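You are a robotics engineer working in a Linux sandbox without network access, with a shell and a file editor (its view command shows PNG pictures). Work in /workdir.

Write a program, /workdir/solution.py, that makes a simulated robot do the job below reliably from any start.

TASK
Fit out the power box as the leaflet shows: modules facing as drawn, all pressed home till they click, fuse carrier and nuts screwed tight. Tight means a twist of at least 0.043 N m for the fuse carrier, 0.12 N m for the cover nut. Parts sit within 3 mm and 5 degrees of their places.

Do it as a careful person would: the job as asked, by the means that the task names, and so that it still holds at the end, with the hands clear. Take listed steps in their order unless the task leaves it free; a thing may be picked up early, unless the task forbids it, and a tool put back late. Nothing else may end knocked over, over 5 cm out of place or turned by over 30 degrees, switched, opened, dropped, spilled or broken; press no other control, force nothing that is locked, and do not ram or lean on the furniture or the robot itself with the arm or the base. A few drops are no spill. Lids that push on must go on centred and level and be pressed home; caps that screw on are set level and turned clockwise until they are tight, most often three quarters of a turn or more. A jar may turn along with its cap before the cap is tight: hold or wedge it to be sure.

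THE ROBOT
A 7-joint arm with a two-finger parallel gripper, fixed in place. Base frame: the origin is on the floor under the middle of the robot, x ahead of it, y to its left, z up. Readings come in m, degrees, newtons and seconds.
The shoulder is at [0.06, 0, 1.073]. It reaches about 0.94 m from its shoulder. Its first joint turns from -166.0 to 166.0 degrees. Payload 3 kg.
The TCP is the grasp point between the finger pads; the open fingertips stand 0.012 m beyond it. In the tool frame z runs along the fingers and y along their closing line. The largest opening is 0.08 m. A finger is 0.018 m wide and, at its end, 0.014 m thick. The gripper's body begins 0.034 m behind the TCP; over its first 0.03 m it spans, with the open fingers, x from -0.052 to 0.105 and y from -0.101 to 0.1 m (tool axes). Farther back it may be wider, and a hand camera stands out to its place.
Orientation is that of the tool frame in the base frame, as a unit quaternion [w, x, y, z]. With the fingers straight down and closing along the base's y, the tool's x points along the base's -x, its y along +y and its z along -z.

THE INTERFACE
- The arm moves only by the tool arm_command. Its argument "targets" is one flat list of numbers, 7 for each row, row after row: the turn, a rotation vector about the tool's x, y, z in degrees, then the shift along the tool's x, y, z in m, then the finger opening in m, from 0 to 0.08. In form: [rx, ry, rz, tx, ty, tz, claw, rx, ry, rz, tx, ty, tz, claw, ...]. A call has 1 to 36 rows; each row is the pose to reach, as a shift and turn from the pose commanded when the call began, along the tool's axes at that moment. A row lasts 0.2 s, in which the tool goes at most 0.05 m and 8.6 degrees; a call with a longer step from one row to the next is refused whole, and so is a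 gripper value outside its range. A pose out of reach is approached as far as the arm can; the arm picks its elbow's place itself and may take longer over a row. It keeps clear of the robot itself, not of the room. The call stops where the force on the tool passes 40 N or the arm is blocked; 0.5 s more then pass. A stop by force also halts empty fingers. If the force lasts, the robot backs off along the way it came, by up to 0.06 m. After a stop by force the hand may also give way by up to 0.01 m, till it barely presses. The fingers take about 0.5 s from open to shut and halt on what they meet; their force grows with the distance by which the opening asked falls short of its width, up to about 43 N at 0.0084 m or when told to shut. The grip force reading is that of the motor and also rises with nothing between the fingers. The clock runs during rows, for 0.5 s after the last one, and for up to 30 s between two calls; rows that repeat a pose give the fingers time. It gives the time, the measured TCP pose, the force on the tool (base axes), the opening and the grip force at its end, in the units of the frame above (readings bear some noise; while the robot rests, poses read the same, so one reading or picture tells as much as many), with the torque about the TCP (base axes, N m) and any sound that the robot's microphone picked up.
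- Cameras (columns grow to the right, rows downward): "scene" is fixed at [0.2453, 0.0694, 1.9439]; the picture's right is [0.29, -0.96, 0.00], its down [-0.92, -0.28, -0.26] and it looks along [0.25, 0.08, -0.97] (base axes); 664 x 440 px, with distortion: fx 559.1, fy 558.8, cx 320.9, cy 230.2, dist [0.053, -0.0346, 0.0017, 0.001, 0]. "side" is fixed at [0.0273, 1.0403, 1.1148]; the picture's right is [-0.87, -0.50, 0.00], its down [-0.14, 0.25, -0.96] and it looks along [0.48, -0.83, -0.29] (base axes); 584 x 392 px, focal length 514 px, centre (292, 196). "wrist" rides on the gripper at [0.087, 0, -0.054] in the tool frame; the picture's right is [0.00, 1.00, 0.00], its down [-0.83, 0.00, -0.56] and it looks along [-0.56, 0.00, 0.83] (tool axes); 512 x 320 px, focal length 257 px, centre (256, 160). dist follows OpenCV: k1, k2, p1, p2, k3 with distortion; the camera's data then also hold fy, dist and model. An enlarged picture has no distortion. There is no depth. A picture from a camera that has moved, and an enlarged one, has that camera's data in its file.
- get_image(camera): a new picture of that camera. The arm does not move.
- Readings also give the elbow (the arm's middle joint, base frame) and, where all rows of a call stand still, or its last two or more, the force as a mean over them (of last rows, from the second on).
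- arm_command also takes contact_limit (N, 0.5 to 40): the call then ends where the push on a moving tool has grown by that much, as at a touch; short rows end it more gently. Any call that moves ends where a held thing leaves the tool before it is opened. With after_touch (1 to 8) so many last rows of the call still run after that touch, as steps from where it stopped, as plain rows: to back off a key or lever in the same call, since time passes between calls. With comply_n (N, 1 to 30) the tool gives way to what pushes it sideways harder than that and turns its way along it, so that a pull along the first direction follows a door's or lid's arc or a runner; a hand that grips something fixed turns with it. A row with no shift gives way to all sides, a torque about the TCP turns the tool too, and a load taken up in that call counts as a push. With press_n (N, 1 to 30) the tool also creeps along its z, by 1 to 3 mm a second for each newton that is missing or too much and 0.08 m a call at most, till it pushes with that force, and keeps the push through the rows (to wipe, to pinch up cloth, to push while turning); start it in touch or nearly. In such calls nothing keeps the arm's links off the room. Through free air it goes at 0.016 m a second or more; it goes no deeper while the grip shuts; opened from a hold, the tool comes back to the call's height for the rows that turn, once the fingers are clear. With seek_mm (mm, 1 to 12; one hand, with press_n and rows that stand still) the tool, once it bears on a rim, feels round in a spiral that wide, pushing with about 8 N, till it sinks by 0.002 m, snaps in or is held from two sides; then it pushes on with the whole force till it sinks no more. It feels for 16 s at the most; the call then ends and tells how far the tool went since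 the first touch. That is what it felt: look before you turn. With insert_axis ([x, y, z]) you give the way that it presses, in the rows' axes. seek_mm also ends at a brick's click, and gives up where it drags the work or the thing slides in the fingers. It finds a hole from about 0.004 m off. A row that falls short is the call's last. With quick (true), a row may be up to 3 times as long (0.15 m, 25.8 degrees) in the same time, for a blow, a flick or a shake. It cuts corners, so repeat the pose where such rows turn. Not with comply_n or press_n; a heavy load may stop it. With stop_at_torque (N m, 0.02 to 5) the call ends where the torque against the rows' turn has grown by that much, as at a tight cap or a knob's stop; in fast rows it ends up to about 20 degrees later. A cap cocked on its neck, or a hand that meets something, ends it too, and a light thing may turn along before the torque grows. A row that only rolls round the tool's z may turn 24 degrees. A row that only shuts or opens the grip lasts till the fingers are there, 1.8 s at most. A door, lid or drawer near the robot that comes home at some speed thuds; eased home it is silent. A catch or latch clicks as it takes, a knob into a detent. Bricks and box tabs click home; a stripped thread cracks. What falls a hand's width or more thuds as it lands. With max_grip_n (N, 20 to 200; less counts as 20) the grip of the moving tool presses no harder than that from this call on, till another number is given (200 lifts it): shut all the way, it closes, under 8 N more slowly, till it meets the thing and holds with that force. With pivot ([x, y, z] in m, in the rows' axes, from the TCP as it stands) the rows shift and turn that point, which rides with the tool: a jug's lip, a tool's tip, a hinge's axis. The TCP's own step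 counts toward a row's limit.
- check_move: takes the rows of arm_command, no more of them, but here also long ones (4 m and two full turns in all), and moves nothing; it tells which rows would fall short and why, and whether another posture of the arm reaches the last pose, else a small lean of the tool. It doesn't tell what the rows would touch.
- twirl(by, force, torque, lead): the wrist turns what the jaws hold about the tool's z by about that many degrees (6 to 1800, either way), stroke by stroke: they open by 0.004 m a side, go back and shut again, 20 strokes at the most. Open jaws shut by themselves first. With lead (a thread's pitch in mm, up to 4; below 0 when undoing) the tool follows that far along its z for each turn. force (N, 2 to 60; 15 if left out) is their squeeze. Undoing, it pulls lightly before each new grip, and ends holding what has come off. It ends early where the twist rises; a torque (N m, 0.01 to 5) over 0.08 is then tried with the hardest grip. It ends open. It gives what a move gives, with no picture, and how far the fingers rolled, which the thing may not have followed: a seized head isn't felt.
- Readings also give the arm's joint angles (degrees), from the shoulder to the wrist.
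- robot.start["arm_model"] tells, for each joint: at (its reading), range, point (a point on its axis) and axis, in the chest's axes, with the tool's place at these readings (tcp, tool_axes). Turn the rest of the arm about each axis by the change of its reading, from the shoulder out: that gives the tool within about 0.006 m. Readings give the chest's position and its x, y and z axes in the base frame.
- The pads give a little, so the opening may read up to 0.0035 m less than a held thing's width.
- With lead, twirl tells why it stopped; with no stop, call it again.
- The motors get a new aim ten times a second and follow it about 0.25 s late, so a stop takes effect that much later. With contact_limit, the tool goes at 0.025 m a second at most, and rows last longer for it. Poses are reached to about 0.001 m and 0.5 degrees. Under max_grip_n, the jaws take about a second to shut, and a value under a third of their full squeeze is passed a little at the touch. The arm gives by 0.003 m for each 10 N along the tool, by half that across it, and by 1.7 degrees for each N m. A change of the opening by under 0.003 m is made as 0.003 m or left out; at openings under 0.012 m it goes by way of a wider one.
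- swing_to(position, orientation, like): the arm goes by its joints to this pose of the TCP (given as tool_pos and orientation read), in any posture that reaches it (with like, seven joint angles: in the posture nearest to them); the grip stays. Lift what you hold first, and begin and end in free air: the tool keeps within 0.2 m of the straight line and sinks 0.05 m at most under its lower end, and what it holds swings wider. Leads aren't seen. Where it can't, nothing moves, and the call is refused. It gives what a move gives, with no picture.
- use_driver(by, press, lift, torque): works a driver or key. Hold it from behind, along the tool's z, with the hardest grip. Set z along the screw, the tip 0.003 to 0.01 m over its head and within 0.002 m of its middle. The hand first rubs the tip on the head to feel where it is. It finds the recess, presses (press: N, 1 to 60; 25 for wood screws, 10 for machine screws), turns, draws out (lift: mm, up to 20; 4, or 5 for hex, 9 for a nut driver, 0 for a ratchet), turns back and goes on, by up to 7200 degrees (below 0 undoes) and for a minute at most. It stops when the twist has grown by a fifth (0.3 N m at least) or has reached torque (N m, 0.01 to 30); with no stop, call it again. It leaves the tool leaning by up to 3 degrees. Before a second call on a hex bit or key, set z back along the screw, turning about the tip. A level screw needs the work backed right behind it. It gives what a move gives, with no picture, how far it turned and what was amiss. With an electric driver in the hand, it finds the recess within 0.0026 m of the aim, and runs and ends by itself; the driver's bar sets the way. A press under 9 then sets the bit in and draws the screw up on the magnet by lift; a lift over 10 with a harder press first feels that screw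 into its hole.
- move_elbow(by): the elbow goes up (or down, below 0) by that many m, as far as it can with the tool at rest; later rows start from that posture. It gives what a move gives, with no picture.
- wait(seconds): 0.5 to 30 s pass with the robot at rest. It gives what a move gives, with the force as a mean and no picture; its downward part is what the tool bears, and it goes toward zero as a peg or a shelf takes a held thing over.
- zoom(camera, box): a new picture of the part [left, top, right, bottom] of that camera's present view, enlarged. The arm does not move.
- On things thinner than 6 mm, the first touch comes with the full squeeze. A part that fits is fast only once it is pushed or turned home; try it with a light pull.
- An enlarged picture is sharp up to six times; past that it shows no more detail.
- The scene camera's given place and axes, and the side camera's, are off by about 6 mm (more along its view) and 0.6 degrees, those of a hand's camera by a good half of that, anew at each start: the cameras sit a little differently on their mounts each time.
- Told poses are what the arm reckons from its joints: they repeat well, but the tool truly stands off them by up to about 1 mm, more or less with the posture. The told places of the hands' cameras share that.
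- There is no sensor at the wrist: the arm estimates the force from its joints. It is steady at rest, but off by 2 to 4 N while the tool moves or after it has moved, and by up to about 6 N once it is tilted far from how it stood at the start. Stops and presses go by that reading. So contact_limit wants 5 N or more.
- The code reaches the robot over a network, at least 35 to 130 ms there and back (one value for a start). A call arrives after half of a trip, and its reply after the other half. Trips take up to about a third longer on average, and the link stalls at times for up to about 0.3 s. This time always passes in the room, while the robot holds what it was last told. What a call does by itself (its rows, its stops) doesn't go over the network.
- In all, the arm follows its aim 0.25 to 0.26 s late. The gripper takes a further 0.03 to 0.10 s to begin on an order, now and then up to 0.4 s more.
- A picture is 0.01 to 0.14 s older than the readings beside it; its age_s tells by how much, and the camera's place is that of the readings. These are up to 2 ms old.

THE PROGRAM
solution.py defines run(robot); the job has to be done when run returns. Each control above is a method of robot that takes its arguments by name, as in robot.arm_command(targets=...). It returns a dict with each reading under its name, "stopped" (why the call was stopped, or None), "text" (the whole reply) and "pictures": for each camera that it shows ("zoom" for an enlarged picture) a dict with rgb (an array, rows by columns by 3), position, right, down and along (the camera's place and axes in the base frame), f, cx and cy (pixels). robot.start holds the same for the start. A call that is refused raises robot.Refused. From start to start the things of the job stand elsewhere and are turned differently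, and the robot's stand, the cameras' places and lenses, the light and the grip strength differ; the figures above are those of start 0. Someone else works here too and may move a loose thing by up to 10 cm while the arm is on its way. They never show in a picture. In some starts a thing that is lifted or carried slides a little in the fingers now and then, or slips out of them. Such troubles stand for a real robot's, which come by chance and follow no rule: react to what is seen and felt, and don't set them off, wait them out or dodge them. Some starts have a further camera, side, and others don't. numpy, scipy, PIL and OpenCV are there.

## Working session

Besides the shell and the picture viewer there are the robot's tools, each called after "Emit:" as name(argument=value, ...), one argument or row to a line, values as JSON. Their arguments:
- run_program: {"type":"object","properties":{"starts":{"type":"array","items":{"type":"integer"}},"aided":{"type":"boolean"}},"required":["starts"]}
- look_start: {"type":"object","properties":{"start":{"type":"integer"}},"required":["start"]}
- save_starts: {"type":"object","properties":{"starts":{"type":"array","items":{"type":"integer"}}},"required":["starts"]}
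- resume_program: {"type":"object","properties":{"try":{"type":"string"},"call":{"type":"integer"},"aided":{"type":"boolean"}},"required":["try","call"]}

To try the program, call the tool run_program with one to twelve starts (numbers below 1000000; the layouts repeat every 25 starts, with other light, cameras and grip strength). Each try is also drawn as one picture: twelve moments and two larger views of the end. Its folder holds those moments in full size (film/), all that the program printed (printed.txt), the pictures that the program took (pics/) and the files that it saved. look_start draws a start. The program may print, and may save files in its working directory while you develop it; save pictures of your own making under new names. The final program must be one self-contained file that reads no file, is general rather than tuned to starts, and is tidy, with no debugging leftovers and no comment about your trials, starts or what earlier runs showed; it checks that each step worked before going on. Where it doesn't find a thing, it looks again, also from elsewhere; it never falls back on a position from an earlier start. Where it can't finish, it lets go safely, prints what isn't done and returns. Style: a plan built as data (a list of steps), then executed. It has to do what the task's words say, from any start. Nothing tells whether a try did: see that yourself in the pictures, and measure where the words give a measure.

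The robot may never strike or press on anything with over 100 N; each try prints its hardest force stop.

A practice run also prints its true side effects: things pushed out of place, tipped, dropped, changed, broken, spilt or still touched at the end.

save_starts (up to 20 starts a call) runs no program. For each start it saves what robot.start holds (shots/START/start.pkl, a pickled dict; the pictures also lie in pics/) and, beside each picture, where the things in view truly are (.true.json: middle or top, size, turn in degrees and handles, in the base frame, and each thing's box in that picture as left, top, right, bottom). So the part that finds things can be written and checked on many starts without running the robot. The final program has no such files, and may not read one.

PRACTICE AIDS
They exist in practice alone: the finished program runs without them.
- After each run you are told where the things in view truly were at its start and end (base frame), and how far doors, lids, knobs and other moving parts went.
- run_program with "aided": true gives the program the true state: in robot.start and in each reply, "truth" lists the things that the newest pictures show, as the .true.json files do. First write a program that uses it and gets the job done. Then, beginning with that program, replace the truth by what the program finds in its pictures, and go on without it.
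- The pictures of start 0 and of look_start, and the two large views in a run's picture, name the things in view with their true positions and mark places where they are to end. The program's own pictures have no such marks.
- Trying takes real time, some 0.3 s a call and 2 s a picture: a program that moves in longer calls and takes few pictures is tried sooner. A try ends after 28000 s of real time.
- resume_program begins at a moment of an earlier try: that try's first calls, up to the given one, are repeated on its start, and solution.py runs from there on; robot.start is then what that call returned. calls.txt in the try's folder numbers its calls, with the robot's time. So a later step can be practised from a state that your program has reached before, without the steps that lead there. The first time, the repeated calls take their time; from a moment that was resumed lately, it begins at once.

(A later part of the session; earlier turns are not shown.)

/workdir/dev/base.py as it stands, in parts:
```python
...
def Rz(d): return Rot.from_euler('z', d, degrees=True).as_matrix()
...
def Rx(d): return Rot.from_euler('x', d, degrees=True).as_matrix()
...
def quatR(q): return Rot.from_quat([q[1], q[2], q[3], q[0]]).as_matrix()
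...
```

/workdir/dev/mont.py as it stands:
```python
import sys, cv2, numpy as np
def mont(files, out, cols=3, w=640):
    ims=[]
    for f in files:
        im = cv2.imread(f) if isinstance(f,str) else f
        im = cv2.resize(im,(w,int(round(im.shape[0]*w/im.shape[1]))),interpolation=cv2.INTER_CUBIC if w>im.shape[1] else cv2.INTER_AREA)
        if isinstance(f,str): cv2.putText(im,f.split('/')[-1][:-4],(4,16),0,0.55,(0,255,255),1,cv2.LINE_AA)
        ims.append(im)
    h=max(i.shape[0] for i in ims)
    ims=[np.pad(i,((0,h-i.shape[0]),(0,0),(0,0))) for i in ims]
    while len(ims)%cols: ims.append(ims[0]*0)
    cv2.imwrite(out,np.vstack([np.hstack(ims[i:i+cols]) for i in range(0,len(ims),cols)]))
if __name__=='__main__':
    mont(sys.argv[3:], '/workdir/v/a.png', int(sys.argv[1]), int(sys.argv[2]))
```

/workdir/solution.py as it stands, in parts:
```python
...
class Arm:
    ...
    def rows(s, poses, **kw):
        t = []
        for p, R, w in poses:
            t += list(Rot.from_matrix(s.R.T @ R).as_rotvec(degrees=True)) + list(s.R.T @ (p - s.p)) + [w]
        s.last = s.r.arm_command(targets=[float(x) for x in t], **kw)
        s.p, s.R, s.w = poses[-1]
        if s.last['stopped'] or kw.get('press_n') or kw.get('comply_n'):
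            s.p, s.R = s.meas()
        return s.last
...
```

```bash
cd /workdir/runs/005_start0; python3 ../../dev/mont.py 4 500 box?.png carrier?.png blank?.png knob?.png nuts?.png socket?.png ; python3 -c "
import pickle,glob
import os
for f in sorted(glob.glob('*.pkl'),key=os.path.getmtime):
    p=pickle.load(open(f,'rb')); print(f,p['tool_pos'],p['orientation'])" | head -60
```

```text
box0.pkl [0.5084, 0.0915, 0.9441] [0.0, 0.0, 1.0, 0.0]
box1.pkl [0.602, 0.0925, 0.9535] [-0.257, 0.0, 0.966, 0.0]
box2.pkl [0.5556, 0.0625, 0.9529] [-0.074, -0.497, 0.863, -0.046]
box3.pkl [0.5665, 0.1036, 0.9563] [0.106, 0.846, -0.489, 0.187]
box4.pkl [0.5756, 0.0912, 0.9563] [0.014, 0.981, -0.086, 0.173]
box5.pkl [0.5604, 0.1163, 0.9542] [-0.057, 0.719, 0.687, 0.088]
box6.pkl [0.5426, 0.0584, 0.9527] [-0.129, 0.839, 0.463, 0.254]
carrier0.pkl [0.3408, 0.2156, 0.8416] [0.089, 0.737, 0.666, -0.072]
carrier1.pkl [0.3502, 0.1902, 0.8444] [-0.044, 0.556, 0.83, -0.011]
carrier2.pkl [0.3497, 0.1915, 0.8447] [-0.041, 0.552, 0.833, -0.015]
carrier3.pkl [0.3505, 0.1907, 0.8444] [-0.04, 0.552, 0.833, -0.015]
blank0.pkl [0.3512, 0.1909, 0.8456] [-0.038, 0.552, 0.833, -0.011]
blank1.pkl [0.3523, 0.1912, 0.8456] [-0.038, 0.556, 0.83, -0.011]
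blank2.pkl [0.3531, 0.1916, 0.8456] [-0.035, 0.553, 0.833, -0.015]
blank3.pkl [0.353, 0.1916, 0.8456] [-0.032, 0.553, 0.833, -0.01]
knob0.pkl [0.355, 0.1922, 0.8461] [-0.032, 0.553, 0.833, -0.011]
knob1.pkl [0.3549, 0.1921, 0.8462] [-0.032, 0.553, 0.833, -0.01]
knob2.pkl [0.3548, 0.1922, 0.8462] [-0.026, 0.549, 0.836, -0.01]
knob3.pkl [0.3556, 0.1925, 0.8462] [-0.026, 0.549, 0.835, -0.01]
nuts0.pkl [0.3567, 0.1926, 0.8471] [-0.026, 0.549, 0.835, -0.01]
nuts1.pkl [0.3583, 0.1936, 0.8473] [-0.022, 0.549, 0.836, -0.007]
nuts2.pkl [0.3583, 0.1936, 0.8473] [-0.019, 0.549, 0.835, -0.01]
nuts3.pkl [0.3593, 0.1938, 0.8472] [-0.02, 0.549, 0.836, -0.01]
socket0.pkl [0.4007, -0.0921, 0.7665] [-0.084, 0.889, 0.436, -0.115]
socket1.pkl [0.4028, -0.03, 0.7811] [-0.134, 0.776, 0.602, -0.13]
socket2.pkl [0.4021, -0.0284, 0.781] [-0.135, 0.773, 0.605, -0.135]
socket3.pkl [0.4019, -0.0274, 0.781] [-0.135, 0.773, 0.605, -0.135]
dimmer0.pkl [0.4016, -0.0264, 0.7819] [-0.128, 0.771, 0.609, -0.133]
dimmer1.pkl [0.4013, -0.0255, 0.7821] [-0.128, 0.771, 0.609, -0.133]
dimmer2.pkl [0.4007, -0.0235, 0.7821] [-0.129, 0.769, 0.611, -0.138]
dimmer3.pkl [0.4004, -0.0225, 0.7819] [-0.129, 0.766, 0.615, -0.139]
fuse0.pkl [0.4004, -0.0215, 0.7821] [-0.129, 0.766, 0.615, -0.139]
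fuse1.pkl [0.4004, -0.0216, 0.7821] [-0.129, 0.766, 0.615, -0.139]
fuse2.pkl [0.3997, -0.0199, 0.7829] [-0.127, 0.765, 0.616, -0.138]
fuse3.pkl [0.3997, -0.0198, 0.7828] [-0.127, 0.766, 0.616, -0.138]
switch0.pkl [0.3997, -0.02, 0.7828] [-0.126, 0.765, 0.617, -0.138]
switch1.pkl [0.3995, -0.0198, 0.7831] [-0.126, 0.765, 0.616, -0.139]
switch2.pkl [0.3995, -0.0199, 0.7831] [-0.123, 0.765, 0.616, -0.141]
switch3.pkl [0.3995, -0.0197, 0.7832] [-0.124, 0.766, 0.614, -0.142]
charger0.pkl [0.3986, -0.0196, 0.7836] [-0.121, 0.767, 0.613, -0.145]
charger1.pkl [0.3986, -0.0198, 0.7835] [-0.123, 0.766, 0.615, -0.143]
charger2.pkl [0.3985, -0.0197, 0.7837] [-0.121, 0.766, 0.614, -0.147]
charger3.pkl [0.3985, -0.0195, 0.7838] [-0.121, 0.768, 0.612, -0.147]
data0.pkl [0.3977, -0.0195, 0.7839] [-0.119, 0.767, 0.614, -0.146]
data1.pkl [0.3975, -0.0193, 0.7842] [-0.12, 0.767, 0.613, -0.147]
data2.pkl [0.3975, -0.0192, 0.7843] [-0.119, 0.768, 0.612, -0.149]
data3.pkl [0.3973, -0.0191, 0.7843] [-0.117, 0.768, 0.611, -0.15]
lamp0.pkl [0.3962, -0.019, 0.7847] [-0.117, 0.769, 0.611, -0.151]
lamp1.pkl [0.3961, -0.0187, 0.7847] [-0.117, 0.77, 0.609, -0.15]
lamp2.pkl [0.3957, -0.0176, 0.7846] [-0.117, 0.774, 0.603, -0.154]
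lamp3.pkl [0.3964, -0.0151, 0.7846] [-0.107, 0.787, 0.586, -0.161]
main0.pkl [0.3957, -0.0152, 0.7842] [-0.095, 0.787, 0.588, -0.164]
main1.pkl [0.3958, -0.0162, 0.7857] [-0.095, 0.782, 0.59, -0.175]
main2.pkl [0.3958, -0.0091, 0.7856] [-0.09, 0.815, 0.544, -0.179]
main3.pkl [0.3963, -0.0041, 0.7849] [-0.08, 0.834, 0.513, -0.185]
cover0.pkl [0.4979, -0.0542, 0.8216] [-0.035, 0.782, 0.605, -0.147]
cover1.pkl [0.4962, -0.0526, 0.8223] [-0.033, 0.782, 0.604, -0.149]
cover2.pkl [0.4949, -0.0519, 0.8225] [-0.033, 0.78, 0.608, -0.149]
```

View /workdir/v/a.png

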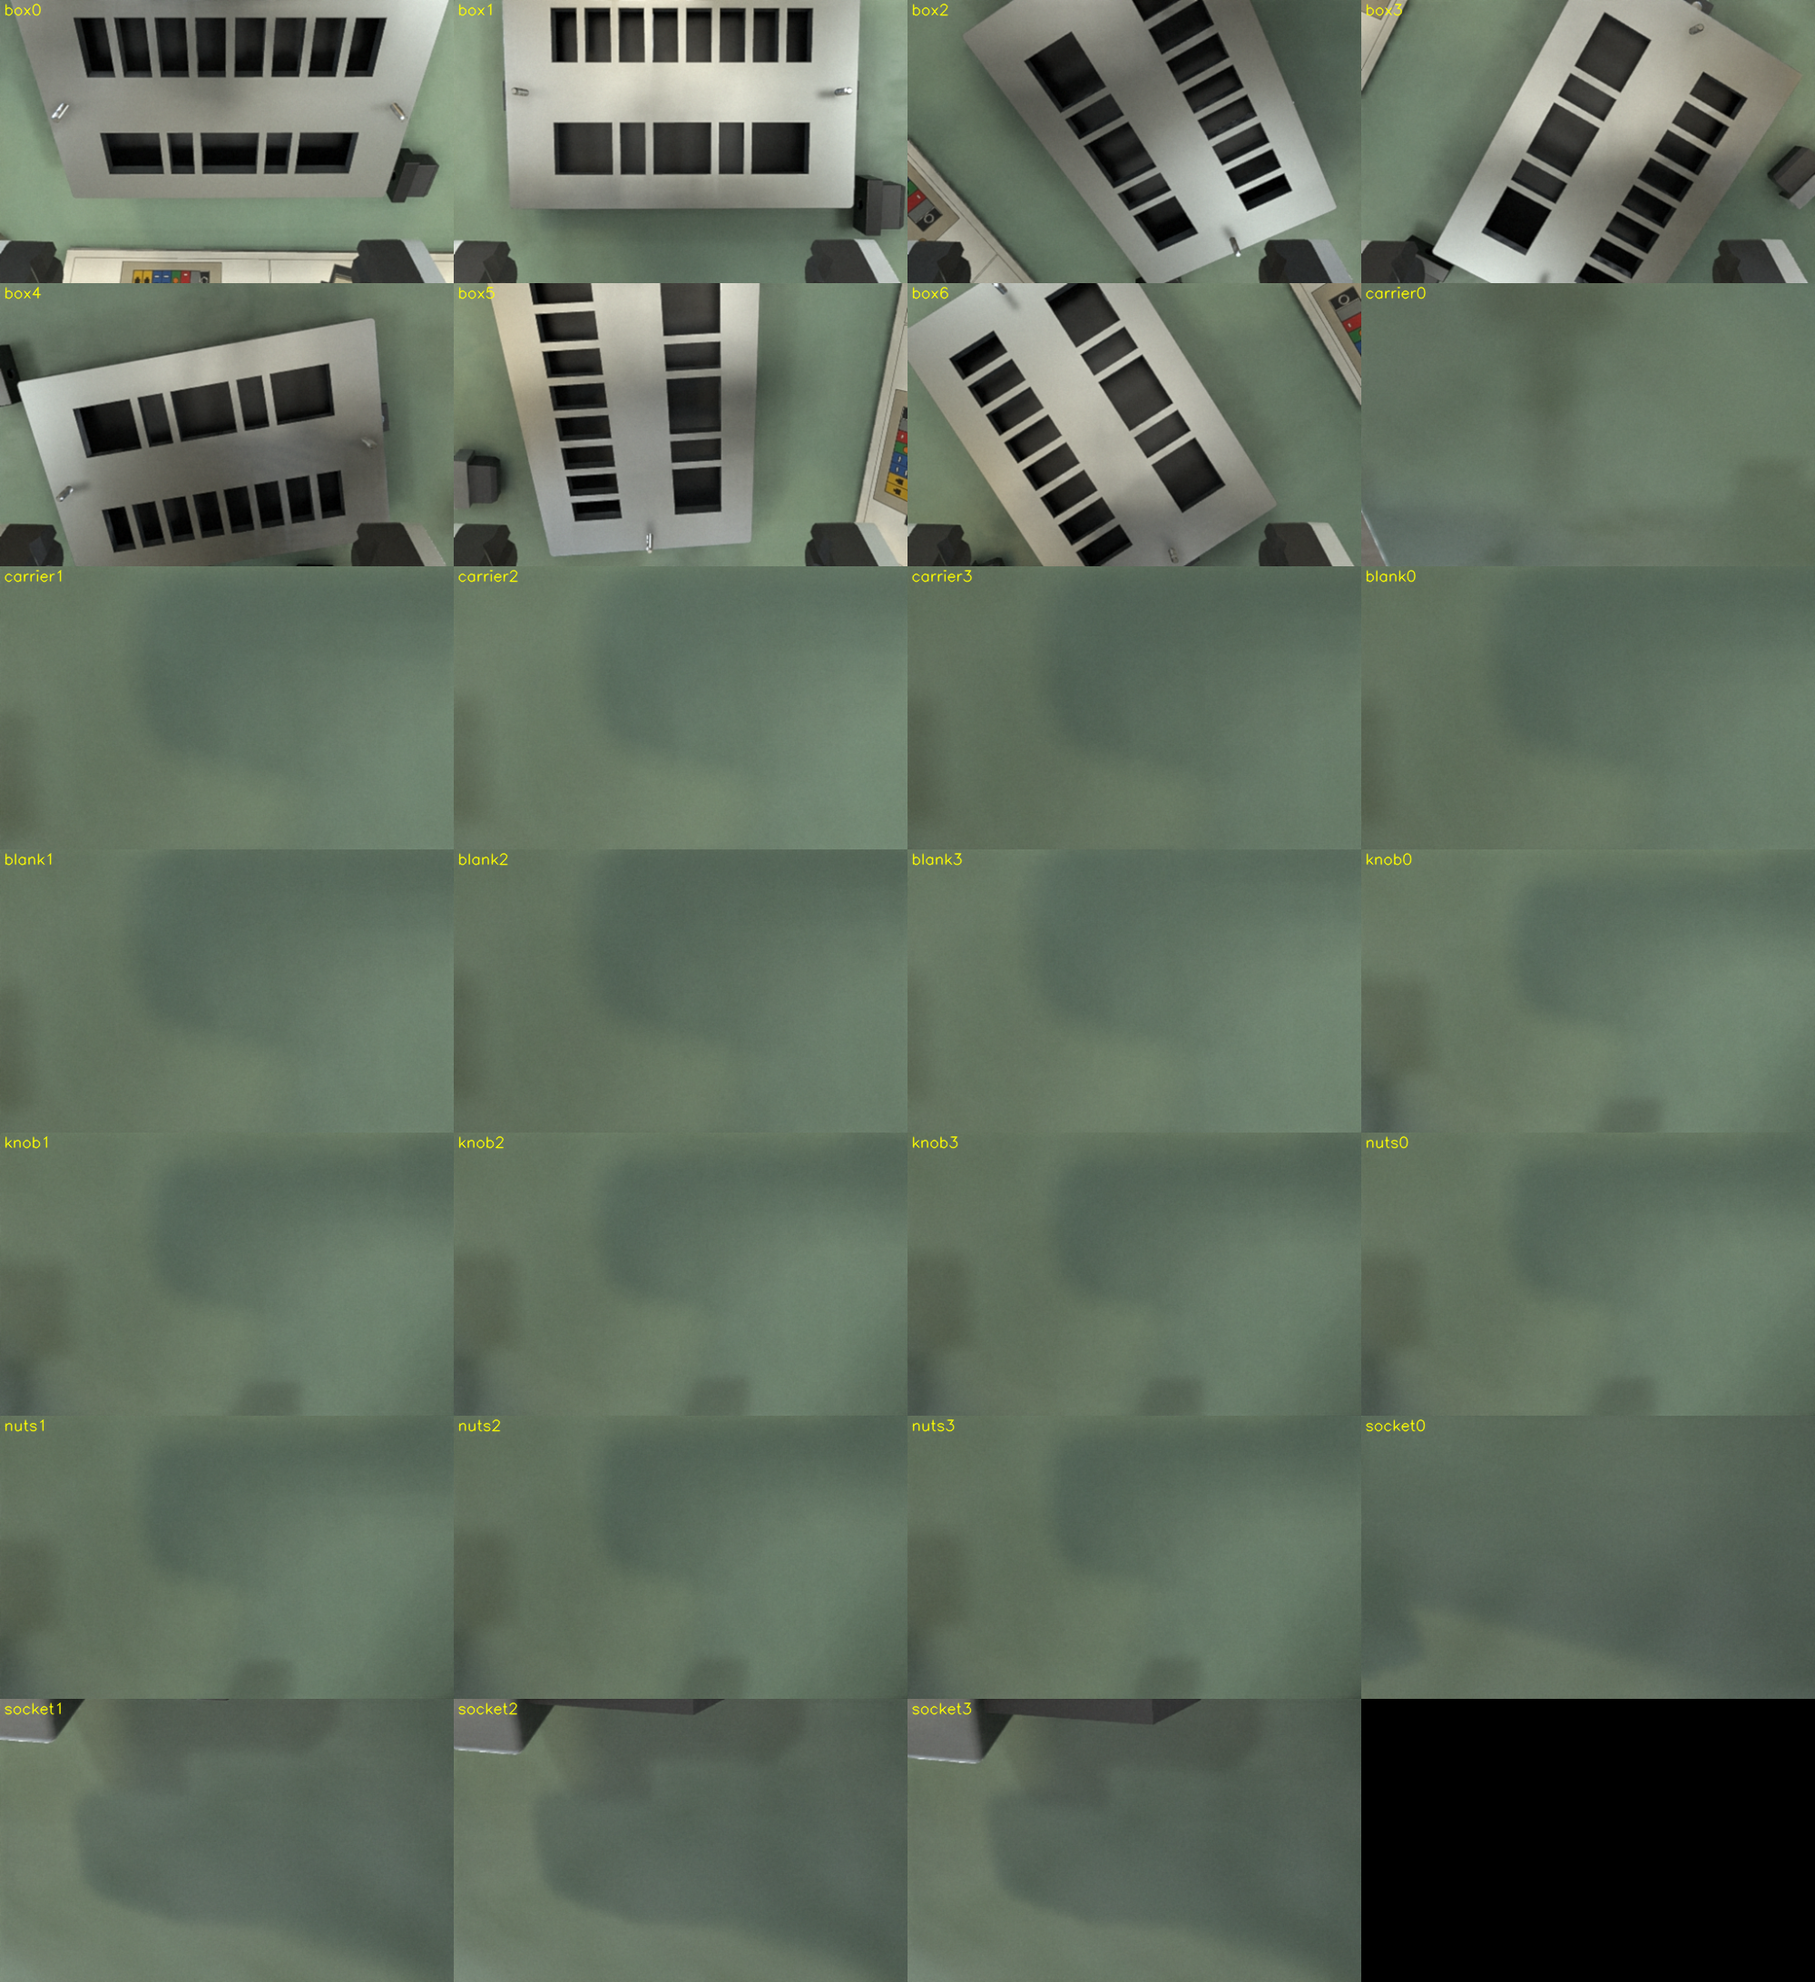

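```bash
cd /workdir; python3 -c "
import json,glob,collections,numpy as np
L={}
for i in range(40):
    th={}
    for f in glob.glob(f'shots/{i}/pics/*.true.json'):
        for t in json.load(open(f))['things']:
            th[(t['name'],tuple(t['centre']))]=t
    T=list(th.values()); L[i]=T
    r=sorted([(round(float(np.hypot(t['centre'][0]-0.06,t['centre'][1])),3),t['name'][:6]) for t in T])
    M=np.array([t['centre'][:2] for t in T if 'module' in t['name']])
    D=np.linalg.norm(M[:,None]-M[None],axis=2)+np.eye(len(M))
    print(i,r[:2],r[-3:],D.min().round(3))
for i in (0,25,1,26):
    print(i,[(t['name'][:5],t['centre'][:2],t['yaw']) for t in sorted(L[i],key=lambda t:t['name'])][:9])
"; cat runs/005_start0/calls.txt | sed -n 10,24p | cut -c1-300
```

```text
0 [(0.343, 'blank '), (0.401, 'lamp l')] [(0.714, 'cover '), (0.792, 'switch'), (0.856, 'charge')] 0.072
1 [(0.284, 'fuse m'), (0.298, 'socket')] [(0.649, 'charge'), (0.662, 'data m'), (0.769, 'dimmer')] 0.08
2 [(0.385, 'data m'), (0.418, 'socket')] [(0.772, 'charge'), (0.786, 'cover '), (0.787, 'dimmer')] 0.073
3 [(0.375, 'dimmer'), (0.392, 'lamp l')] [(0.685, 'switch'), (0.728, 'charge'), (0.874, 'fuse m')] 0.069
4 [(0.336, 'lamp m'), (0.344, 'dimmer')] [(0.707, 'switch'), (0.763, 'dimmer'), (0.793, 'socket')] 0.077
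5 [(0.425, 'socket'), (0.456, 'dimmer')] [(0.769, 'data m'), (0.789, 'cover '), (0.877, 'dimmer')] 0.084
6 [(0.384, 'main s'), (0.435, 'fuse m')] [(0.693, 'switch'), (0.771, 'data m'), (0.816, 'socket')] 0.071
7 [(0.328, 'switch'), (0.357, 'socket')] [(0.637, 'cover '), (0.651, 'switch'), (0.688, 'dimmer')] 0.071
8 [(0.444, 'lamp m'), (0.452, 'switch')] [(0.781, 'blank '), (0.782, 'charge'), (0.791, 'data m')] 0.076
9 [(0.394, 'switch'), (0.509, 'switch')] [(0.748, 'main s'), (0.799, 'socket'), (0.867, 'dimmer')] 0.07
10 [(0.331, 'lamp m'), (0.343, 'dimmer')] [(0.678, 'charge'), (0.747, 'switch'), (0.859, 'socket')] 0.067
11 [(0.253, 'data m'), (0.274, 'fuse m')] [(0.586, 'cover '), (0.593, 'switch'), (0.7, 'dimmer')] 0.08
12 [(0.328, 'switch'), (0.388, 'data m')] [(0.718, 'main s'), (0.722, 'lamp m'), (0.739, 'cover ')] 0.073
13 [(0.438, 'socket'), (0.475, 'dimmer')] [(0.778, 'data m'), (0.797, 'lamp m'), (0.866, 'dimmer')] 0.069
14 [(0.378, 'socket'), (0.379, 'dimmer')] [(0.8, 'data m'), (0.813, 'dimmer'), (0.89, 'fuse m')] 0.072
15 [(0.293, 'dimmer'), (0.309, 'lamp l')] [(0.759, 'blank '), (0.781, 'socket'), (0.857, 'socket')] 0.065
16 [(0.368, 'dimmer'), (0.394, 'lamp l')] [(0.785, 'socket'), (0.799, 'fuse m'), (0.886, 'charge')] 0.076
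17 [(0.441, 'charge'), (0.445, 'data m')] [(0.751, 'charge'), (0.829, 'main s'), (0.859, 'lamp m')] 0.072
18 [(0.452, 'socket'), (0.468, 'dimmer')] [(0.755, 'socket'), (0.804, 'lamp m'), (0.824, 'data m')] 0.082
19 [(0.283, 'charge'), (0.309, 'lamp m')] [(0.638, 'cover '), (0.708, 'socket'), (0.718, 'fuse m')] 0.07
20 [(0.347, 'main s'), (0.378, 'dimmer')] [(0.762, 'socket'), (0.775, 'dimmer'), (0.856, 'switch')] 0.078
21 [(0.359, 'switch'), (0.387, 'data m')] [(0.823, 'main s'), (0.831, 'socket'), (0.835, 'switch')] 0.068
22 [(0.226, 'lamp m'), (0.307, 'blank ')] [(0.599, 'switch'), (0.644, 'dimmer'), (0.691, 'cover ')] 0.066
23 [(0.436, 'socket'), (0.456, 'switch')] [(0.798, 'main s'), (0.831, 'charge'), (0.889, 'dimmer')] 0.077
24 [(0.336, 'dimmer'), (0.364, 'lamp l')] [(0.816, 'switch'), (0.861, 'main s'), (0.87, 'dimmer')] 0.074
25 [(0.343, 'blank '), (0.401, 'lamp l')] [(0.714, 'cover '), (0.792, 'switch'), (0.856, 'charge')] 0.072
26 [(0.284, 'fuse m'), (0.298, 'socket')] [(0.649, 'charge'), (0.662, 'data m'), (0.769, 'dimmer')] 0.08
27 [(0.385, 'data m'), (0.417, 'socket')] [(0.773, 'charge'), (0.787, 'cover '), (0.787, 'dimmer')] 0.073
28 [(0.375, 'dimmer'), (0.392, 'lamp l')] [(0.685, 'switch'), (0.727, 'charge'), (0.874, 'fuse m')] 0.069
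29 [(0.336, 'lamp m'), (0.344, 'dimmer')] [(0.707, 'switch'), (0.763, 'dimmer'), (0.793, 'socket')] 0.077
30 [(0.425, 'socket'), (0.456, 'dimmer')] [(0.769, 'data m'), (0.789, 'cover '), (0.877, 'dimmer')] 0.084
31 [(0.384, 'main s'), (0.435, 'fuse m')] [(0.693, 'switch'), (0.771, 'data m'), (0.816, 'socket')] 0.071
32 [(0.328, 'switch'), (0.357, 'socket')] [(0.637, 'cover '), (0.651, 'switch'), (0.688, 'dimmer')] 0.071
33 [(0.444, 'lamp m'), (0.452, 'switch')] [(0.781, 'blank '), (0.782, 'charge'), (0.791, 'data m')] 0.076
34 [(0.394, 'switch'), (0.509, 'switch')] [(0.748, 'main s'), (0.799, 'socket'), (0.867, 'dimmer')] 0.07
35 [(0.331, 'lamp m'), (0.343, 'dimmer')] [(0.678, 'charge'), (0.747, 'switch'), (0.859, 'socket')] 0.067
36 [(0.253, 'data m'), (0.274, 'fuse m')] [(0.586, 'cover '), (0.593, 'switch'), (0.7, 'dimmer')] 0.08
37 [(0.328, 'switch'), (0.388, 'data m')] [(0.717, 'main s'), (0.722, 'lamp m'), (0.739, 'cover ')] 0.073
38 [(0.438, 'socket'), (0.475, 'dimmer')] [(0.778, 'data m'), (0.797, 'lamp m'), (0.866, 'dimmer')] 0.069
39 [(0.378, 'socket'), (0.379, 'dimmer')] [(0.801, 'data m'), (0.812, 'dimmer'), (0.89, 'fuse m')] 0.072
0 [('blank', [0.401, 0.034], -12.0), ('charg', [0.609, 0.433], -114.0), ('charg', [0.814, 0.406], 42.0), ('cover', [0.726, -0.257], -70.0), ('data ', [0.426, 0.528], -60.0), ('data ', [0.349, 0.494], -104.0), ('dimme', [0.441, -0.129], 157.0), ('dimme', [0.498, 0.424], -27.0), ('fuse ', [0.631, 0.26], 90.0)]
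25 [('blank', [0.401, 0.034], -12.0), ('charg', [0.609, 0.433], -114.0), ('charg', [0.814, 0.406], 42.0), ('cover', [0.726, -0.257], -70.0), ('data ', [0.426, 0.528], -60.0), ('data ', [0.349, 0.494], -104.0), ('dimme', [0.441, -0.129], 157.0), ('dimme', [0.498, 0.424], -27.0), ('fuse ', [0.631, 0.26], 90.0)]
1 [('blank', [0.587, -0.244], 40.0), ('charg', [0.446, 0.027], -152.0), ('charg', [0.701, -0.101], -63.0), ('cover', [0.13, -0.588], -137.0), ('data ', [0.722, 0.013], 162.0), ('data ', [0.554, -0.171], -38.0), ('dimme', [0.042, -0.364], 151.0), ('dimme', [0.783, -0.262], 115.0), ('fuse ', [0.313, -0.128], -160.0)]
26 [('blank', [0.587, -0.244], 40.0), ('charg', [0.446, 0.027], -152.0), ('charg', [0.701, -0.101], -63.0), ('cover', [0.13, -0.588], -137.0), ('data ', [0.722, 0.013], 162.0), ('data ', [0.554, -0.171], -38.0), ('dimme', [0.042, -0.364], 151.0), ('dimme', [0.783, -0.262], 115.0), ('fuse ', [0.313, -0.128], -160.0)]
10 13.2 s zoom
11 18.1 s arm_command
12 18.2 s zoom
13 20.2 s arm_command
14 20.3 s zoom
15 22.8 s arm_command
16 22.9 s zoom
17 24.9 s arm_command
18 25.0 s zoom
19 25.8 s arm_command
20 25.9 s zoom
21 26.8 s arm_command
22 26.9 s zoom
23 27.7 s arm_command
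24 27.8 s zoom
```

```bash
cd /workdir; cat > dev/kin_test.py <<'EOF'
import numpy as np, pickle, sys
sys.path.insert(0,'dev')
from base import *
DH=[(0,0,0),(0,0,-90),(0,.316,90),(.0825,0,90),(-.0825,.384,-90),(0,0,90),(.088,0,90)]
def fk(j):
    q=np.array(j,float)*[1,1,1,-1,1,-1,1]+[0,0,0,0,0,180,45]
    R=np.eye(3);p=np.array([0.06,0,1.073])
    for (a,d,al),t in zip(DH,q):
        p=p+R@[a,0,0];R=R@Rx(al)@Rz(t);p=p+R@[0,0,d]
    return p+R@[0,0,0.207],R@Rz(135)
D=[([45.8, -17.5, -35.8, 154.3, -15.5, 41.1, 23.1],[0.4496, 0.0809, 0.9502],[0,0,1,0]),([37.7, 3.5, -36.8, 153.0, -56.8, -1.9, 58.5],[0.5201, 0.0804, 0.9004],[0.218, -0.001, 0.976, 0.001]),([27.1, 20.8, -20.0, 116.7, 10.6, 78.1, 0.7],[0.5196, 0.0806, 0.9007],[-0.293, -0.001, 0.956, 0.0]),([39.0, -0.8, -12.0, 149.0, -0.1, 31.9, -33.0],[0.45, 0.1997, 0.9002],[0.0, -0.502, 0.865, 0.001])]
for i in range(8):
    s=pickle.load(open(f'shots/{i}/start.pkl','rb')); D.append((s['joint angles'],s['tool_pos'],s['orientation']))
for j,p,q in D:
    P,R=fk(j); print(np.round((P-p)*1000,2), np.round(Rot.from_matrix(R.T@quatR(q)).as_rotvec(degrees=True),2))
for i in range(8):
    s=pickle.load(open(f'shots/{i}/start.pkl','rb')); w=s['pictures']['wrist']; R=quatR(s['orientation'])
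    print(R.T@(w['position']-s['tool_pos']), R.T@w['along'], R.T@w['right'], w['f'], s['arm_model']['range'][3])
EOF
python3 dev/kin_test.py
```

```text
[ 0.1  -0.15  0.16] [ 0.01 -0.01 -0.02]
[0.08 0.33 0.18] [-0.04  0.05 -0.05]
[ 0.08 -0.22  0.12] [-0.02  0.07 -0.05]
[ 0.17 -0.39 -0.25] [ 0.06 -0.09 -0.17]
[-0.3  -0.13 -0.22] [-0.02  0.05  0.03]
[ 0.01 -0.24  0.08] [ 0.   -0.    0.01]
[0.1  0.66 0.71] [-0.05  0.12  0.11]
[0.25 0.09 0.17] [-0.01  0.11 -0.05]
[-0.9   0.24  0.21] [ 0.01 -0.01  0.09]
[ 0.41 -0.02 -0.1 ] [ 0.01 -0.01  0.01]
[ 0.25 -0.27  0.28] [-0.05  0.02 -0.05]
[0.45 0.03 0.61] [-0.07  0.08 -0.04]
[ 0.0865 -0.0002 -0.0539] [-5.619e-01  1.000e-04  8.272e-01] [1.1e-03 1.0e+00 6.0e-04] 256.8 [6.0, 174.0]
[ 0.0868     -0.0001084  -0.05419989] [-5.60800000e-01  5.60015440e-05  8.28001544e-01] [4.0000000e-04 1.0000022e+00 9.9997800e-05] 256.8 [6.0, 174.0]
[ 8.70086261e-02 -1.00000000e-04 -5.42260914e-02] [-5.62055278e-01  4.00000000e-04  8.27077545e-01] [ 5.00598999e-04  1.00000000e+00 -2.98999401e-04] 256.8 [6.0, 174.0]
[ 0.08660863  0.0005     -0.05422689] [-5.63952874e-01 -8.00000000e-04  8.25873747e-01] [-2.49859500e-03  1.00000000e+00 -7.04998595e-04] 256.8 [6.0, 174.0]
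[ 0.08669934  0.0003642  -0.05460066] [-0.56279613 -0.00167239  0.82660387] [-1.7000024e-03  1.0000024e+00  8.9999760e-04] 256.8 [6.0, 174.0]
[ 8.65e-02 -1.00e-04 -5.41e-02] [-0.5615  0.0011  0.8274] [ 4.0e-04  1.0e+00 -1.2e-03] 256.8 [6.0, 174.0]
[ 0.0864  0.0002 -0.054 ] [-0.5631  0.0013  0.8264] [3.5e-03 1.0e+00 8.0e-04] 256.8 [6.0, 174.0]
[ 0.0868  0.0003 -0.0541] [-5.629e-01 -6.000e-04  8.265e-01] [0.0015 1.     0.0017] 256.8 [6.0, 174.0]
```

```bash
cd /workdir; cat > dev/base.py <<'EOF'
import pickle, time
import cv2
import numpy as np
from scipy.spatial.transform import Rotation


def turn(axis, degrees):
    a = np.radians(np.asarray(degrees, float))
    i, j = (axis + 1) % 3, (axis + 2) % 3
    T = np.zeros(a.shape + (4, 4)) + np.eye(4)
    T[..., i, i] = T[..., j, j] = np.cos(a)
    T[..., j, i], T[..., i, j] = np.sin(a), -np.sin(a)
    return T

def Rx(d): return turn(0, d)
def Ry(d): return turn(1, d)
def Rz(d): return turn(2, d)

def shift(*xyz):
    v = np.stack(np.broadcast_arrays(*xyz), -1) if len(xyz) == 3 else np.asarray(xyz[0], float)
    T = np.zeros(v.shape[:-1] + (4, 4)) + np.eye(4)
    T[..., :3, 3] = v
    return T

inv = np.linalg.inv
def apply(T, pts): return np.asarray(pts) @ T[:3, :3].T + T[:3, 3]
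def rotvec(T): return Rotation.from_matrix(T[..., :3, :3]).as_rotvec()
def motion(x):
    T = shift(x[:3]); T[:3, :3] = Rotation.from_rotvec(x[3:]).as_matrix(); return T
def blend(A, B, s):
    D = inv(A) @ B
    return A @ motion(s * np.r_[D[:3, 3], rotvec(D)])
def read_pose(r):
    w, x, y, z = r['orientation']
    T = shift(r['tool_pos']); T[:3, :3] = Rotation.from_quat([x, y, z, w]).as_matrix(); return T
DOWN = Ry(180)

SHOULDER = np.array([0.06, 0.0, 1.073])
LINKS = [(0, 0, 0), (0, 0, -90), (0, .316, 90), (.0825, 0, 90), (-.0825, .384, -90), (0, 0, 90), (.088, 0, 90)]
SIGN, ZERO = np.array([1, 1, 1, -1, 1, -1, 1]), np.array([0, 0, 0, 0, 0, 180, 45])
LIMITS = np.array([[-164, 164], [-99, 99], [-164, 164], [6, 174], [-164, 164], [-33, 179], [-209, 119]])
FLANGE = shift(0, 0, .207) @ Rz(135)

def link_frames(joints):
    q = np.asarray(joints) * SIGN + ZERO
    frames, T = [], shift(SHOULDER)
    for i, (a, d, twist) in enumerate(LINKS):
        T = T @ (shift(a, 0, 0) @ Rx(twist) @ shift(0, 0, d)) @ Rz(q[..., i])
        frames.append(T)
    return np.stack(frames + [T @ FLANGE], -3)

def postures(T, margin=4):
    q7 = np.arange(-160, 161, 1.5)
    F6 = T @ inv(FLANGE) @ Rz(-q7) @ Rx(-90) @ shift(-.088, 0, 0)
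    v = np.einsum('nij,ni->nj', F6[:, :3, :3], F6[:, :3, 3] - SHOULDER)
    upper, fore = np.hypot(.316, .0825), np.hypot(.384, .0825)
    bend = ((v ** 2).sum(1) - upper ** 2 - fore ** 2) / (2 * upper * fore)
    q4 = -np.arctan2(.0825, .316) - np.arctan2(.0825, .384) - np.arccos(np.clip(bend, -1, 1))
    a = .0825 * np.cos(q4) + .316 * np.sin(q4) - .0825
    b = .316 * np.cos(q4) - .0825 * np.sin(q4) + .384
    i = np.tile(np.flatnonzero((abs(bend) < 1) & (abs(v[:, 2]) < abs(a))), 2)
    q5 = np.arcsin(v[i, 2] / a[i])
    q5[len(i) // 2:] = np.pi - q5[len(i) // 2:]
    q6 = np.arctan2(b[i], a[i] * np.cos(q5)) - np.arctan2(v[i, 1], v[i, 0])
    q4, q5, q6 = np.degrees([q4[i], q5, q6])
    F3 = F6[i] @ Rz(-q6) @ Rx(-90) @ Rz(-q5) @ Rx(90) @ Rz(-q4) @ Rx(-90)
    q1, q2, q3 = np.degrees([np.arctan2(F3[:, 1, 2], F3[:, 0, 2]), np.arccos(np.clip(F3[:, 2, 2], -1, 1)), np.arctan2(F3[:, 2, 1], -F3[:, 2, 0])])
    q = np.vstack([np.c_[q1, q2, q3, q4, q5, q6, q7[i]], np.c_[q1 + 180, -q2, q3 + 180, q4, q5, q6, q7[i]]])
    mid = LIMITS.mean(1)
    joints = ((q - ZERO) * SIGN - mid + 180) % 360 - 180 + mid
    return joints[((joints > LIMITS[:, 0] + margin) & (joints < LIMITS[:, 1] - margin)).all(1)]

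def strain(joints):
    x = (joints - LIMITS.mean(1)) / (np.ptp(LIMITS, axis=1) / 2)
    return (x ** 8).sum(-1) + 2 * x[..., 2] ** 2 + x[..., 4] ** 2

def posture(T, like=None):
    J = postures(T)
    if not len(J): return None
    return J[np.argmin(strain(J) if like is None else ((J - like) ** 2).sum(1))]

class Arm:
    def __init__(s, robot):
        s.r = robot; s.last = robot.start
        s.T = read_pose(s.last); s.w = s.last['width']
    @property
    def meas(s): return read_pose(s.last)
    @property
    def joints(s): return np.array(s.last['joint angles'])
    def rows(s, poses, **kw):
        t = []
        for T, w in poses:
            D = inv(s.T) @ T
            t += list(np.degrees(rotvec(D))) + list(D[:3, 3]) + [w]
        r = s.last = s.r.arm_command(targets=[float(x) for x in t], **kw)
        s.T, s.w = poses[-1]
        first = r['text'].split('\n')[0]
        if not first.startswith('time'): print('   >', r['text'][:r['text'].find('time:')].strip(), '| stopped' if r['stopped'] else '')
        if r['stopped'] or kw.get('press_n') or kw.get('comply_n') or np.linalg.norm(s.meas[:3,3]-s.T[:3,3])>0.015:
            s.T = s.meas
        return r
    def move(s, T=None, w=None, step=0.045, astep=8, hold=0, **kw):
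        T = s.T if T is None else T; w = s.w if w is None else w
        D = inv(s.T) @ T
        n = int(max(1, np.ceil(np.linalg.norm(D[:3, 3]) / step), np.ceil(np.degrees(np.linalg.norm(rotvec(D))) / astep)))
        poses = [(blend(s.T, T, k / n), w) for k in range(1, n + 1)]
        poses += [poses[-1]] * hold
        for i in range(0, len(poses), 36):
            r = s.rows(poses[i:i + 36], **kw)
            if r['stopped']: break
        return r
    def swing(s, T, j=None):
        j = posture(T) if j is None else j
        x, y, z, w = Rotation.from_matrix(T[:3, :3]).as_quat()
        t0 = s.last['time']; t1=time.time()
        r = s.last = s.r.swing_to(position=T[:3, 3].tolist(), orientation=[w, x, y, z], like=[float(v) for v in j])
        s.T = T
        print('swing', np.round(j).tolist(), 'dj', np.round(s.joints - j, 1).tolist(), 'err', np.round((s.meas - T)[:3, 3] * 1000, 1), 'dt %.1f real %.1f'%(r['time']-t0,time.time()-t1), r['text'][:r['text'].find('time:')].strip())
        return r
    def pic(s, cam='wrist', box=None, name=None):
        r = s.r.get_image(camera=cam) if box is None else s.r.zoom(camera=cam, box=[float(b) for b in box])
        p = dict(r['pictures']['zoom' if box is not None else cam])
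        p['tool'] = s.meas; p['cmd'] = s.T; p['cam'] = cam; p['width']=s.last['width']; p['joints']=s.joints
        p['truth'] = r.get('truth')
        if name:
            pickle.dump(p, open(name + '.pkl', 'wb')); cv2.imwrite(name + '.png', p['rgb'][:, :, ::-1])
        return p

CAMP = np.array([0.087, 0, -0.054]); CAMZ = np.array([-0.562, 0, 0.827])
def look(a, pt, yaw, pitch=0, d=0.2, zoom=3, name=None):
    T = shift(pt) @ Rz(yaw) @ DOWN @ Ry(pitch) @ shift(-CAMP - d * CAMZ)
    up = shift(0, 0, max(0, 0.98 - T[2, 3])) @ T
    j = posture(T)
    if j is None or posture(up, j) is None: print(name, 'unreachable'); return
    try: a.swing(up, posture(up, j))
    except a.r.Refused as e: print(name, 'refused', e); return
    r = a.move(T, hold=2)
    w, h = 256 / zoom, 160 / zoom
    p = a.pic(box=[256 - w, 160 - h, 256 + w, 160 + h] if zoom > 1 else None, name=name)
    a.move(up)
    return p
EOF
python3 - <<'EOF'
import sys; sys.path.insert(0,'/workdir/dev')
from base import *
T=shift(.5,.1,.8)@Rz(30)@DOWN@Ry(20)
t=time.time(); J=postures(T); print(len(J),time.time()-t, abs(link_frames(J)[:,-1]-T).max(), posture(T))
EOF
cat dev/base.py > solution.py; cat >> solution.py <<'EOF'
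def run(robot):
    a = Arm(robot)
    box=[0.573,0.092,0.775]
    k=0
    for yaw,pitch in [(0,0),(0,30),(60,10),(120,25),(170,20),(-60,10),(-90,30),(90,0),(-90,0)]:
        look(a,box,yaw,pitch,0.27,1.4,f'box{k}'); k+=1
    for nm,pt in [('carrier',[0.34,0.035,0.745]),('blank',[0.401,0.034,0.75]),('knob',[0.432,-0.15,0.775]),('nuts',[0.375,-0.275,0.775]),('socket',[0.396,0.306,0.756]),('dimmer',[0.498,0.424,0.76]),('fuse',[0.631,0.26,0.751]),('switch',[0.624,0.351,0.75]),('charger',[0.609,0.433,0.75]),('data',[0.426,0.528,0.75]),('lamp',[0.411,0.612,0.751]),('main',[0.333,0.564,0.75])]:
        az=np.degrees(np.arctan2(pt[1],pt[0]-0.06))
        for k,(yaw,pitch) in enumerate([(-80,-15),(0,30),(10,-15),(100,-15),(190,-15)]):
            look(a,pt,az+yaw,pitch,0.2,3 if nm in('knob','nuts') else 4,f'{nm}{k}')
    for k,(yaw,pitch) in enumerate([(-80,-10),(-20,0),(40,0),(160,25)]):
        look(a,[0.726,-0.257,0.745],yaw,pitch,0.27,1.3,f'cover{k}')
EOF
```

```text
115 0.000978708267211914 1.0547118733938987e-15 [ 15.36855906  22.21015947  -1.09643215 132.09083628  -6.91443415
  45.21425703 -10.        ]
```

Emit:
run_program(
  starts=[0],
  aided=true,
)

```text
start 0: the program ran to its end; ended at 408 s after 255 calls; force stops 0; side effects: none; picture: runs/006_start0/film.png
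truly, at the start (base frame, m): cover plate middle [0.726, -0.257, 0.753], turned -70.0 degrees; socket module middle [0.352, 0.405, 0.756], turned 13.0 degrees; switch module middle [0.624, 0.351, 0.75], turned 65.0 degrees; socket module middle [0.396, 0.306, 0.756], turned 17.0 degrees; switch module middle [0.664, 0.512, 0.75], turned 39.0 degrees; dimmer module middle [0.498, 0.424, 0.76], turned -27.0 degrees; fuse module middle [0.631, 0.26, 0.751], turned 90.0 degrees; blank module middle [0.401, 0.034, 0.75], turned -12.0 degrees; main switch module middle [0.333, 0.564, 0.75], turned 72.0 degrees; lamp module middle [0.411, 0.612, 0.751], turned 23.0 degrees; charger module middle [0.609, 0.433, 0.75], turned -114.0 degrees; charger module middle [0.814, 0.406, 0.75], turned 42.0 degrees; data module middle [0.426, 0.528, 0.75], turned -60.0 degrees; data module middle [0.349, 0.494, 0.75], turned -104.0 degrees; dimmer knob middle [0.441, -0.129, 0.776], turned 157.0 degrees; lamp lens middle [0.423, -0.171, 0.774], turned 157.0 degrees
truly, at the end (base frame, m): cover plate middle [0.726, -0.257, 0.753], turned -70.0 degrees; socket module middle [0.352, 0.405, 0.756], turned 13.0 degrees; switch module middle [0.624, 0.351, 0.75], turned 65.0 degrees; socket module middle [0.396, 0.306, 0.756], turned 17.0 degrees; switch module middle [0.664, 0.512, 0.75], turned 39.0 degrees; dimmer module middle [0.498, 0.424, 0.76], turned -27.0 degrees; fuse module middle [0.631, 0.26, 0.751], turned 90.0 degrees; blank module middle [0.401, 0.034, 0.75], turned -12.0 degrees; main switch module middle [0.333, 0.564, 0.75], turned 72.0 degrees; lamp module middle [0.411, 0.612, 0.751], turned 23.0 degrees; charger module middle [0.609, 0.433, 0.75], turned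 -114.0 degrees; charger module middle [0.814, 0.406, 0.75], turned 42.0 degrees; data module middle [0.426, 0.528, 0.75], turned -60.0 degrees; data module middle [0.349, 0.494, 0.75], turned -104.0 degrees; dimmer knob middle [0.441, -0.129, 0.776], turned 157.0 degrees; lamp lens middle [0.423, -0.171, 0.774], turned 157.0 degrees
2.0, 116.0, 4.0, 33.0, -14.0] dj [-0.2, 0.1, 0.1, -0.1, 0.1, 0.1, -0.2] err [0.5 0.1 0.3] dt 3.1 real 1.8 
swing [27.0, 37.0, 5.0, 78.0, 12.0, 70.0, -112.0] dj [-1.6, -0.1, 2.2, 0.3, -1.5, -0.4, 0.6] err [-0.3 -0.3  0. ] dt 3.1 real 2.0 
charger4 unreachable
swing [100.0, 26.0, -41.0, 106.0, 2.0, 53.0, 86.0] dj [-2.4, -0.9, 2.8, 0.0, -1.9, -0.2, 1.1] err [0.5 0.1 0.1] dt 5.5 real 3.2 
swing [54.0, 58.0, 2.0, 39.0, -1.0, 113.0, 0.0] dj [0.0, 1.0, 0.1, -1.7, -0.2, 0.9, 0.0] err [0.4 0.1 0. ] dt 3.0 real 1.9 
swing [55.0, 8.0, -1.0, 128.0, 6.0, 30.0, -16.0] dj [-0.9, 0.0, 1.0, -0.0, -0.1, 0.1, 0.1] err [-0.6 -0.  -0.6] dt 3.3 real 2.1 
swing [45.0, 26.0, 3.0, 96.0, 14.0, 64.0, -115.0] dj [-1.9, -0.0, 2.2, 0.1, -1.2, -0.3, 0.7] err [0.4 0.  0.4] dt 3.1 real 2.0 
swing [42.0, 44.0, 23.0, 67.0, -17.0, 87.0, -181.0] dj [-0.6, 0.3, 1.0, -0.1, -0.7, 0.2, 0.2] err [0.3 0.1 0.2] dt 2.4 real 1.5 
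swing [94.0, 35.0, -32.0, 89.0, 3.0, 59.0, 84.0] dj [-0.0, 0.1, 0.0, -0.3, -0.2, 0.4, 0.2] err [-0.2  0.1  0.4] dt 7.0 real 4.5 
lamp1 unreachable
swing [57.0, 17.0, 2.0, 114.0, 4.0, 34.0, -14.0] dj [0.5, -0.0, -0.6, 0.0, 0.5, 0.2, -0.3] err [-0.2  0.1  0.2] dt 3.1 real 2.1 
swing [50.0, 38.0, 4.0, 76.0, 13.0, 71.0, -112.0] dj [-1.7, 0.1, 2.3, -0.0, -1.5, -0.1, 0.5] err [ 0.2 -0.4  0. ] dt 3.0 real 2.1 
lamp4 unreachable
swing [110.0, 23.0, -41.0, 110.0, -0.0, 52.0, 88.0] dj [-1.8, -0.7, 2.0, 0.1, -1.4, -0.2, 0.9] err [-0.2 -0.2  0.3] dt 5.4 real 3.8 
swing [63.0, 50.0, 2.0, 54.0, -1.0, 106.0, 0.0] dj [-0.7, 0.4, 1.2, -0.7, -0.8, 0.5, 0.1] err [0.4 0.3 0.2] dt 2.9 real 2.0 
swing [63.0, 5.0, 0.0, 131.0, 6.0, 29.0, -16.0] dj [-1.9, -0.1, 2.0, 0.1, -0.4, -0.1, 0.3] err [-0.3 -0.2  0.7] dt 3.0 real 1.9 
swing [51.0, 23.0, 5.0, 100.0, 14.0, 62.0, -115.0] dj [-3.1, 0.2, 3.5, -0.2, -1.8, -0.1, 1.0] err [-0.   0.5 -0.1] dt 3.2 real 2.1 
swing [47.0, 41.0, 27.0, 73.0, -18.0, 85.0, -180.0] dj [-0.4, 0.0, 0.6, 0.1, -0.3, -0.1, 0.3] err [-0.4  0.5  0. ] dt 2.5 real 1.7 
swing [1.0, 25.0, -15.0, 100.0, -4.0, 52.0, 70.0] dj [1.8, 0.2, -2.1, -0.1, 1.3, 0.2, -0.7] err [-0.3 -0.   0.1] dt 6.6 real 4.4 
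swing [-22.0, 22.0, 1.0, 102.0, -0.0, 56.0, -1.0] dj [0.4, -0.0, -0.4, -0.0, 0.2, 0.2, -0.1] err [-0.5  0.4  0.5] dt 2.5 real 1.7 
swing [-27.0, 29.0, 1.0, 92.0, -1.0, 60.0, -66.0] dj [-0.5, -0.1, 0.6, 0.1, -0.7, -0.0, 0.5] err [-0.5  0.4 -0.2] dt 2.4 real 1.6 
swing [-45.0, 25.0, 24.0, 110.0, -20.0, 23.0, -168.0] dj [-0.0, 0.1, 0.2, -0.1, -0.2, 0.2, 0.0] err [-0.  -0.1  0.3] dt 3.2 real 2.0
```

```bash
cd /workdir/runs/006_start0; grep -v ^swing printed.txt | cut -c1-250; python3 ../../dev/mont.py 5 400 carrier?.png blank?.png knob?.png nuts?.png socket?.png dimmer?.png; cp ../../v/a.png ../../v/b.png; python3 ../../dev/mont.py 5 400 fuse?.png switch?.png charger?.png data?.png lamp?.png main?.png cover?.png
```

```text
carrier0 refused it found no way there; nothing moved
carrier2 unreachable
blank0 refused it found no way there; nothing moved
blank2 unreachable
socket0 refused it found no way there; nothing moved
switch1 unreachable
charger1 unreachable
charger4 unreachable
lamp1 unreachable
lamp4 unreachable
```

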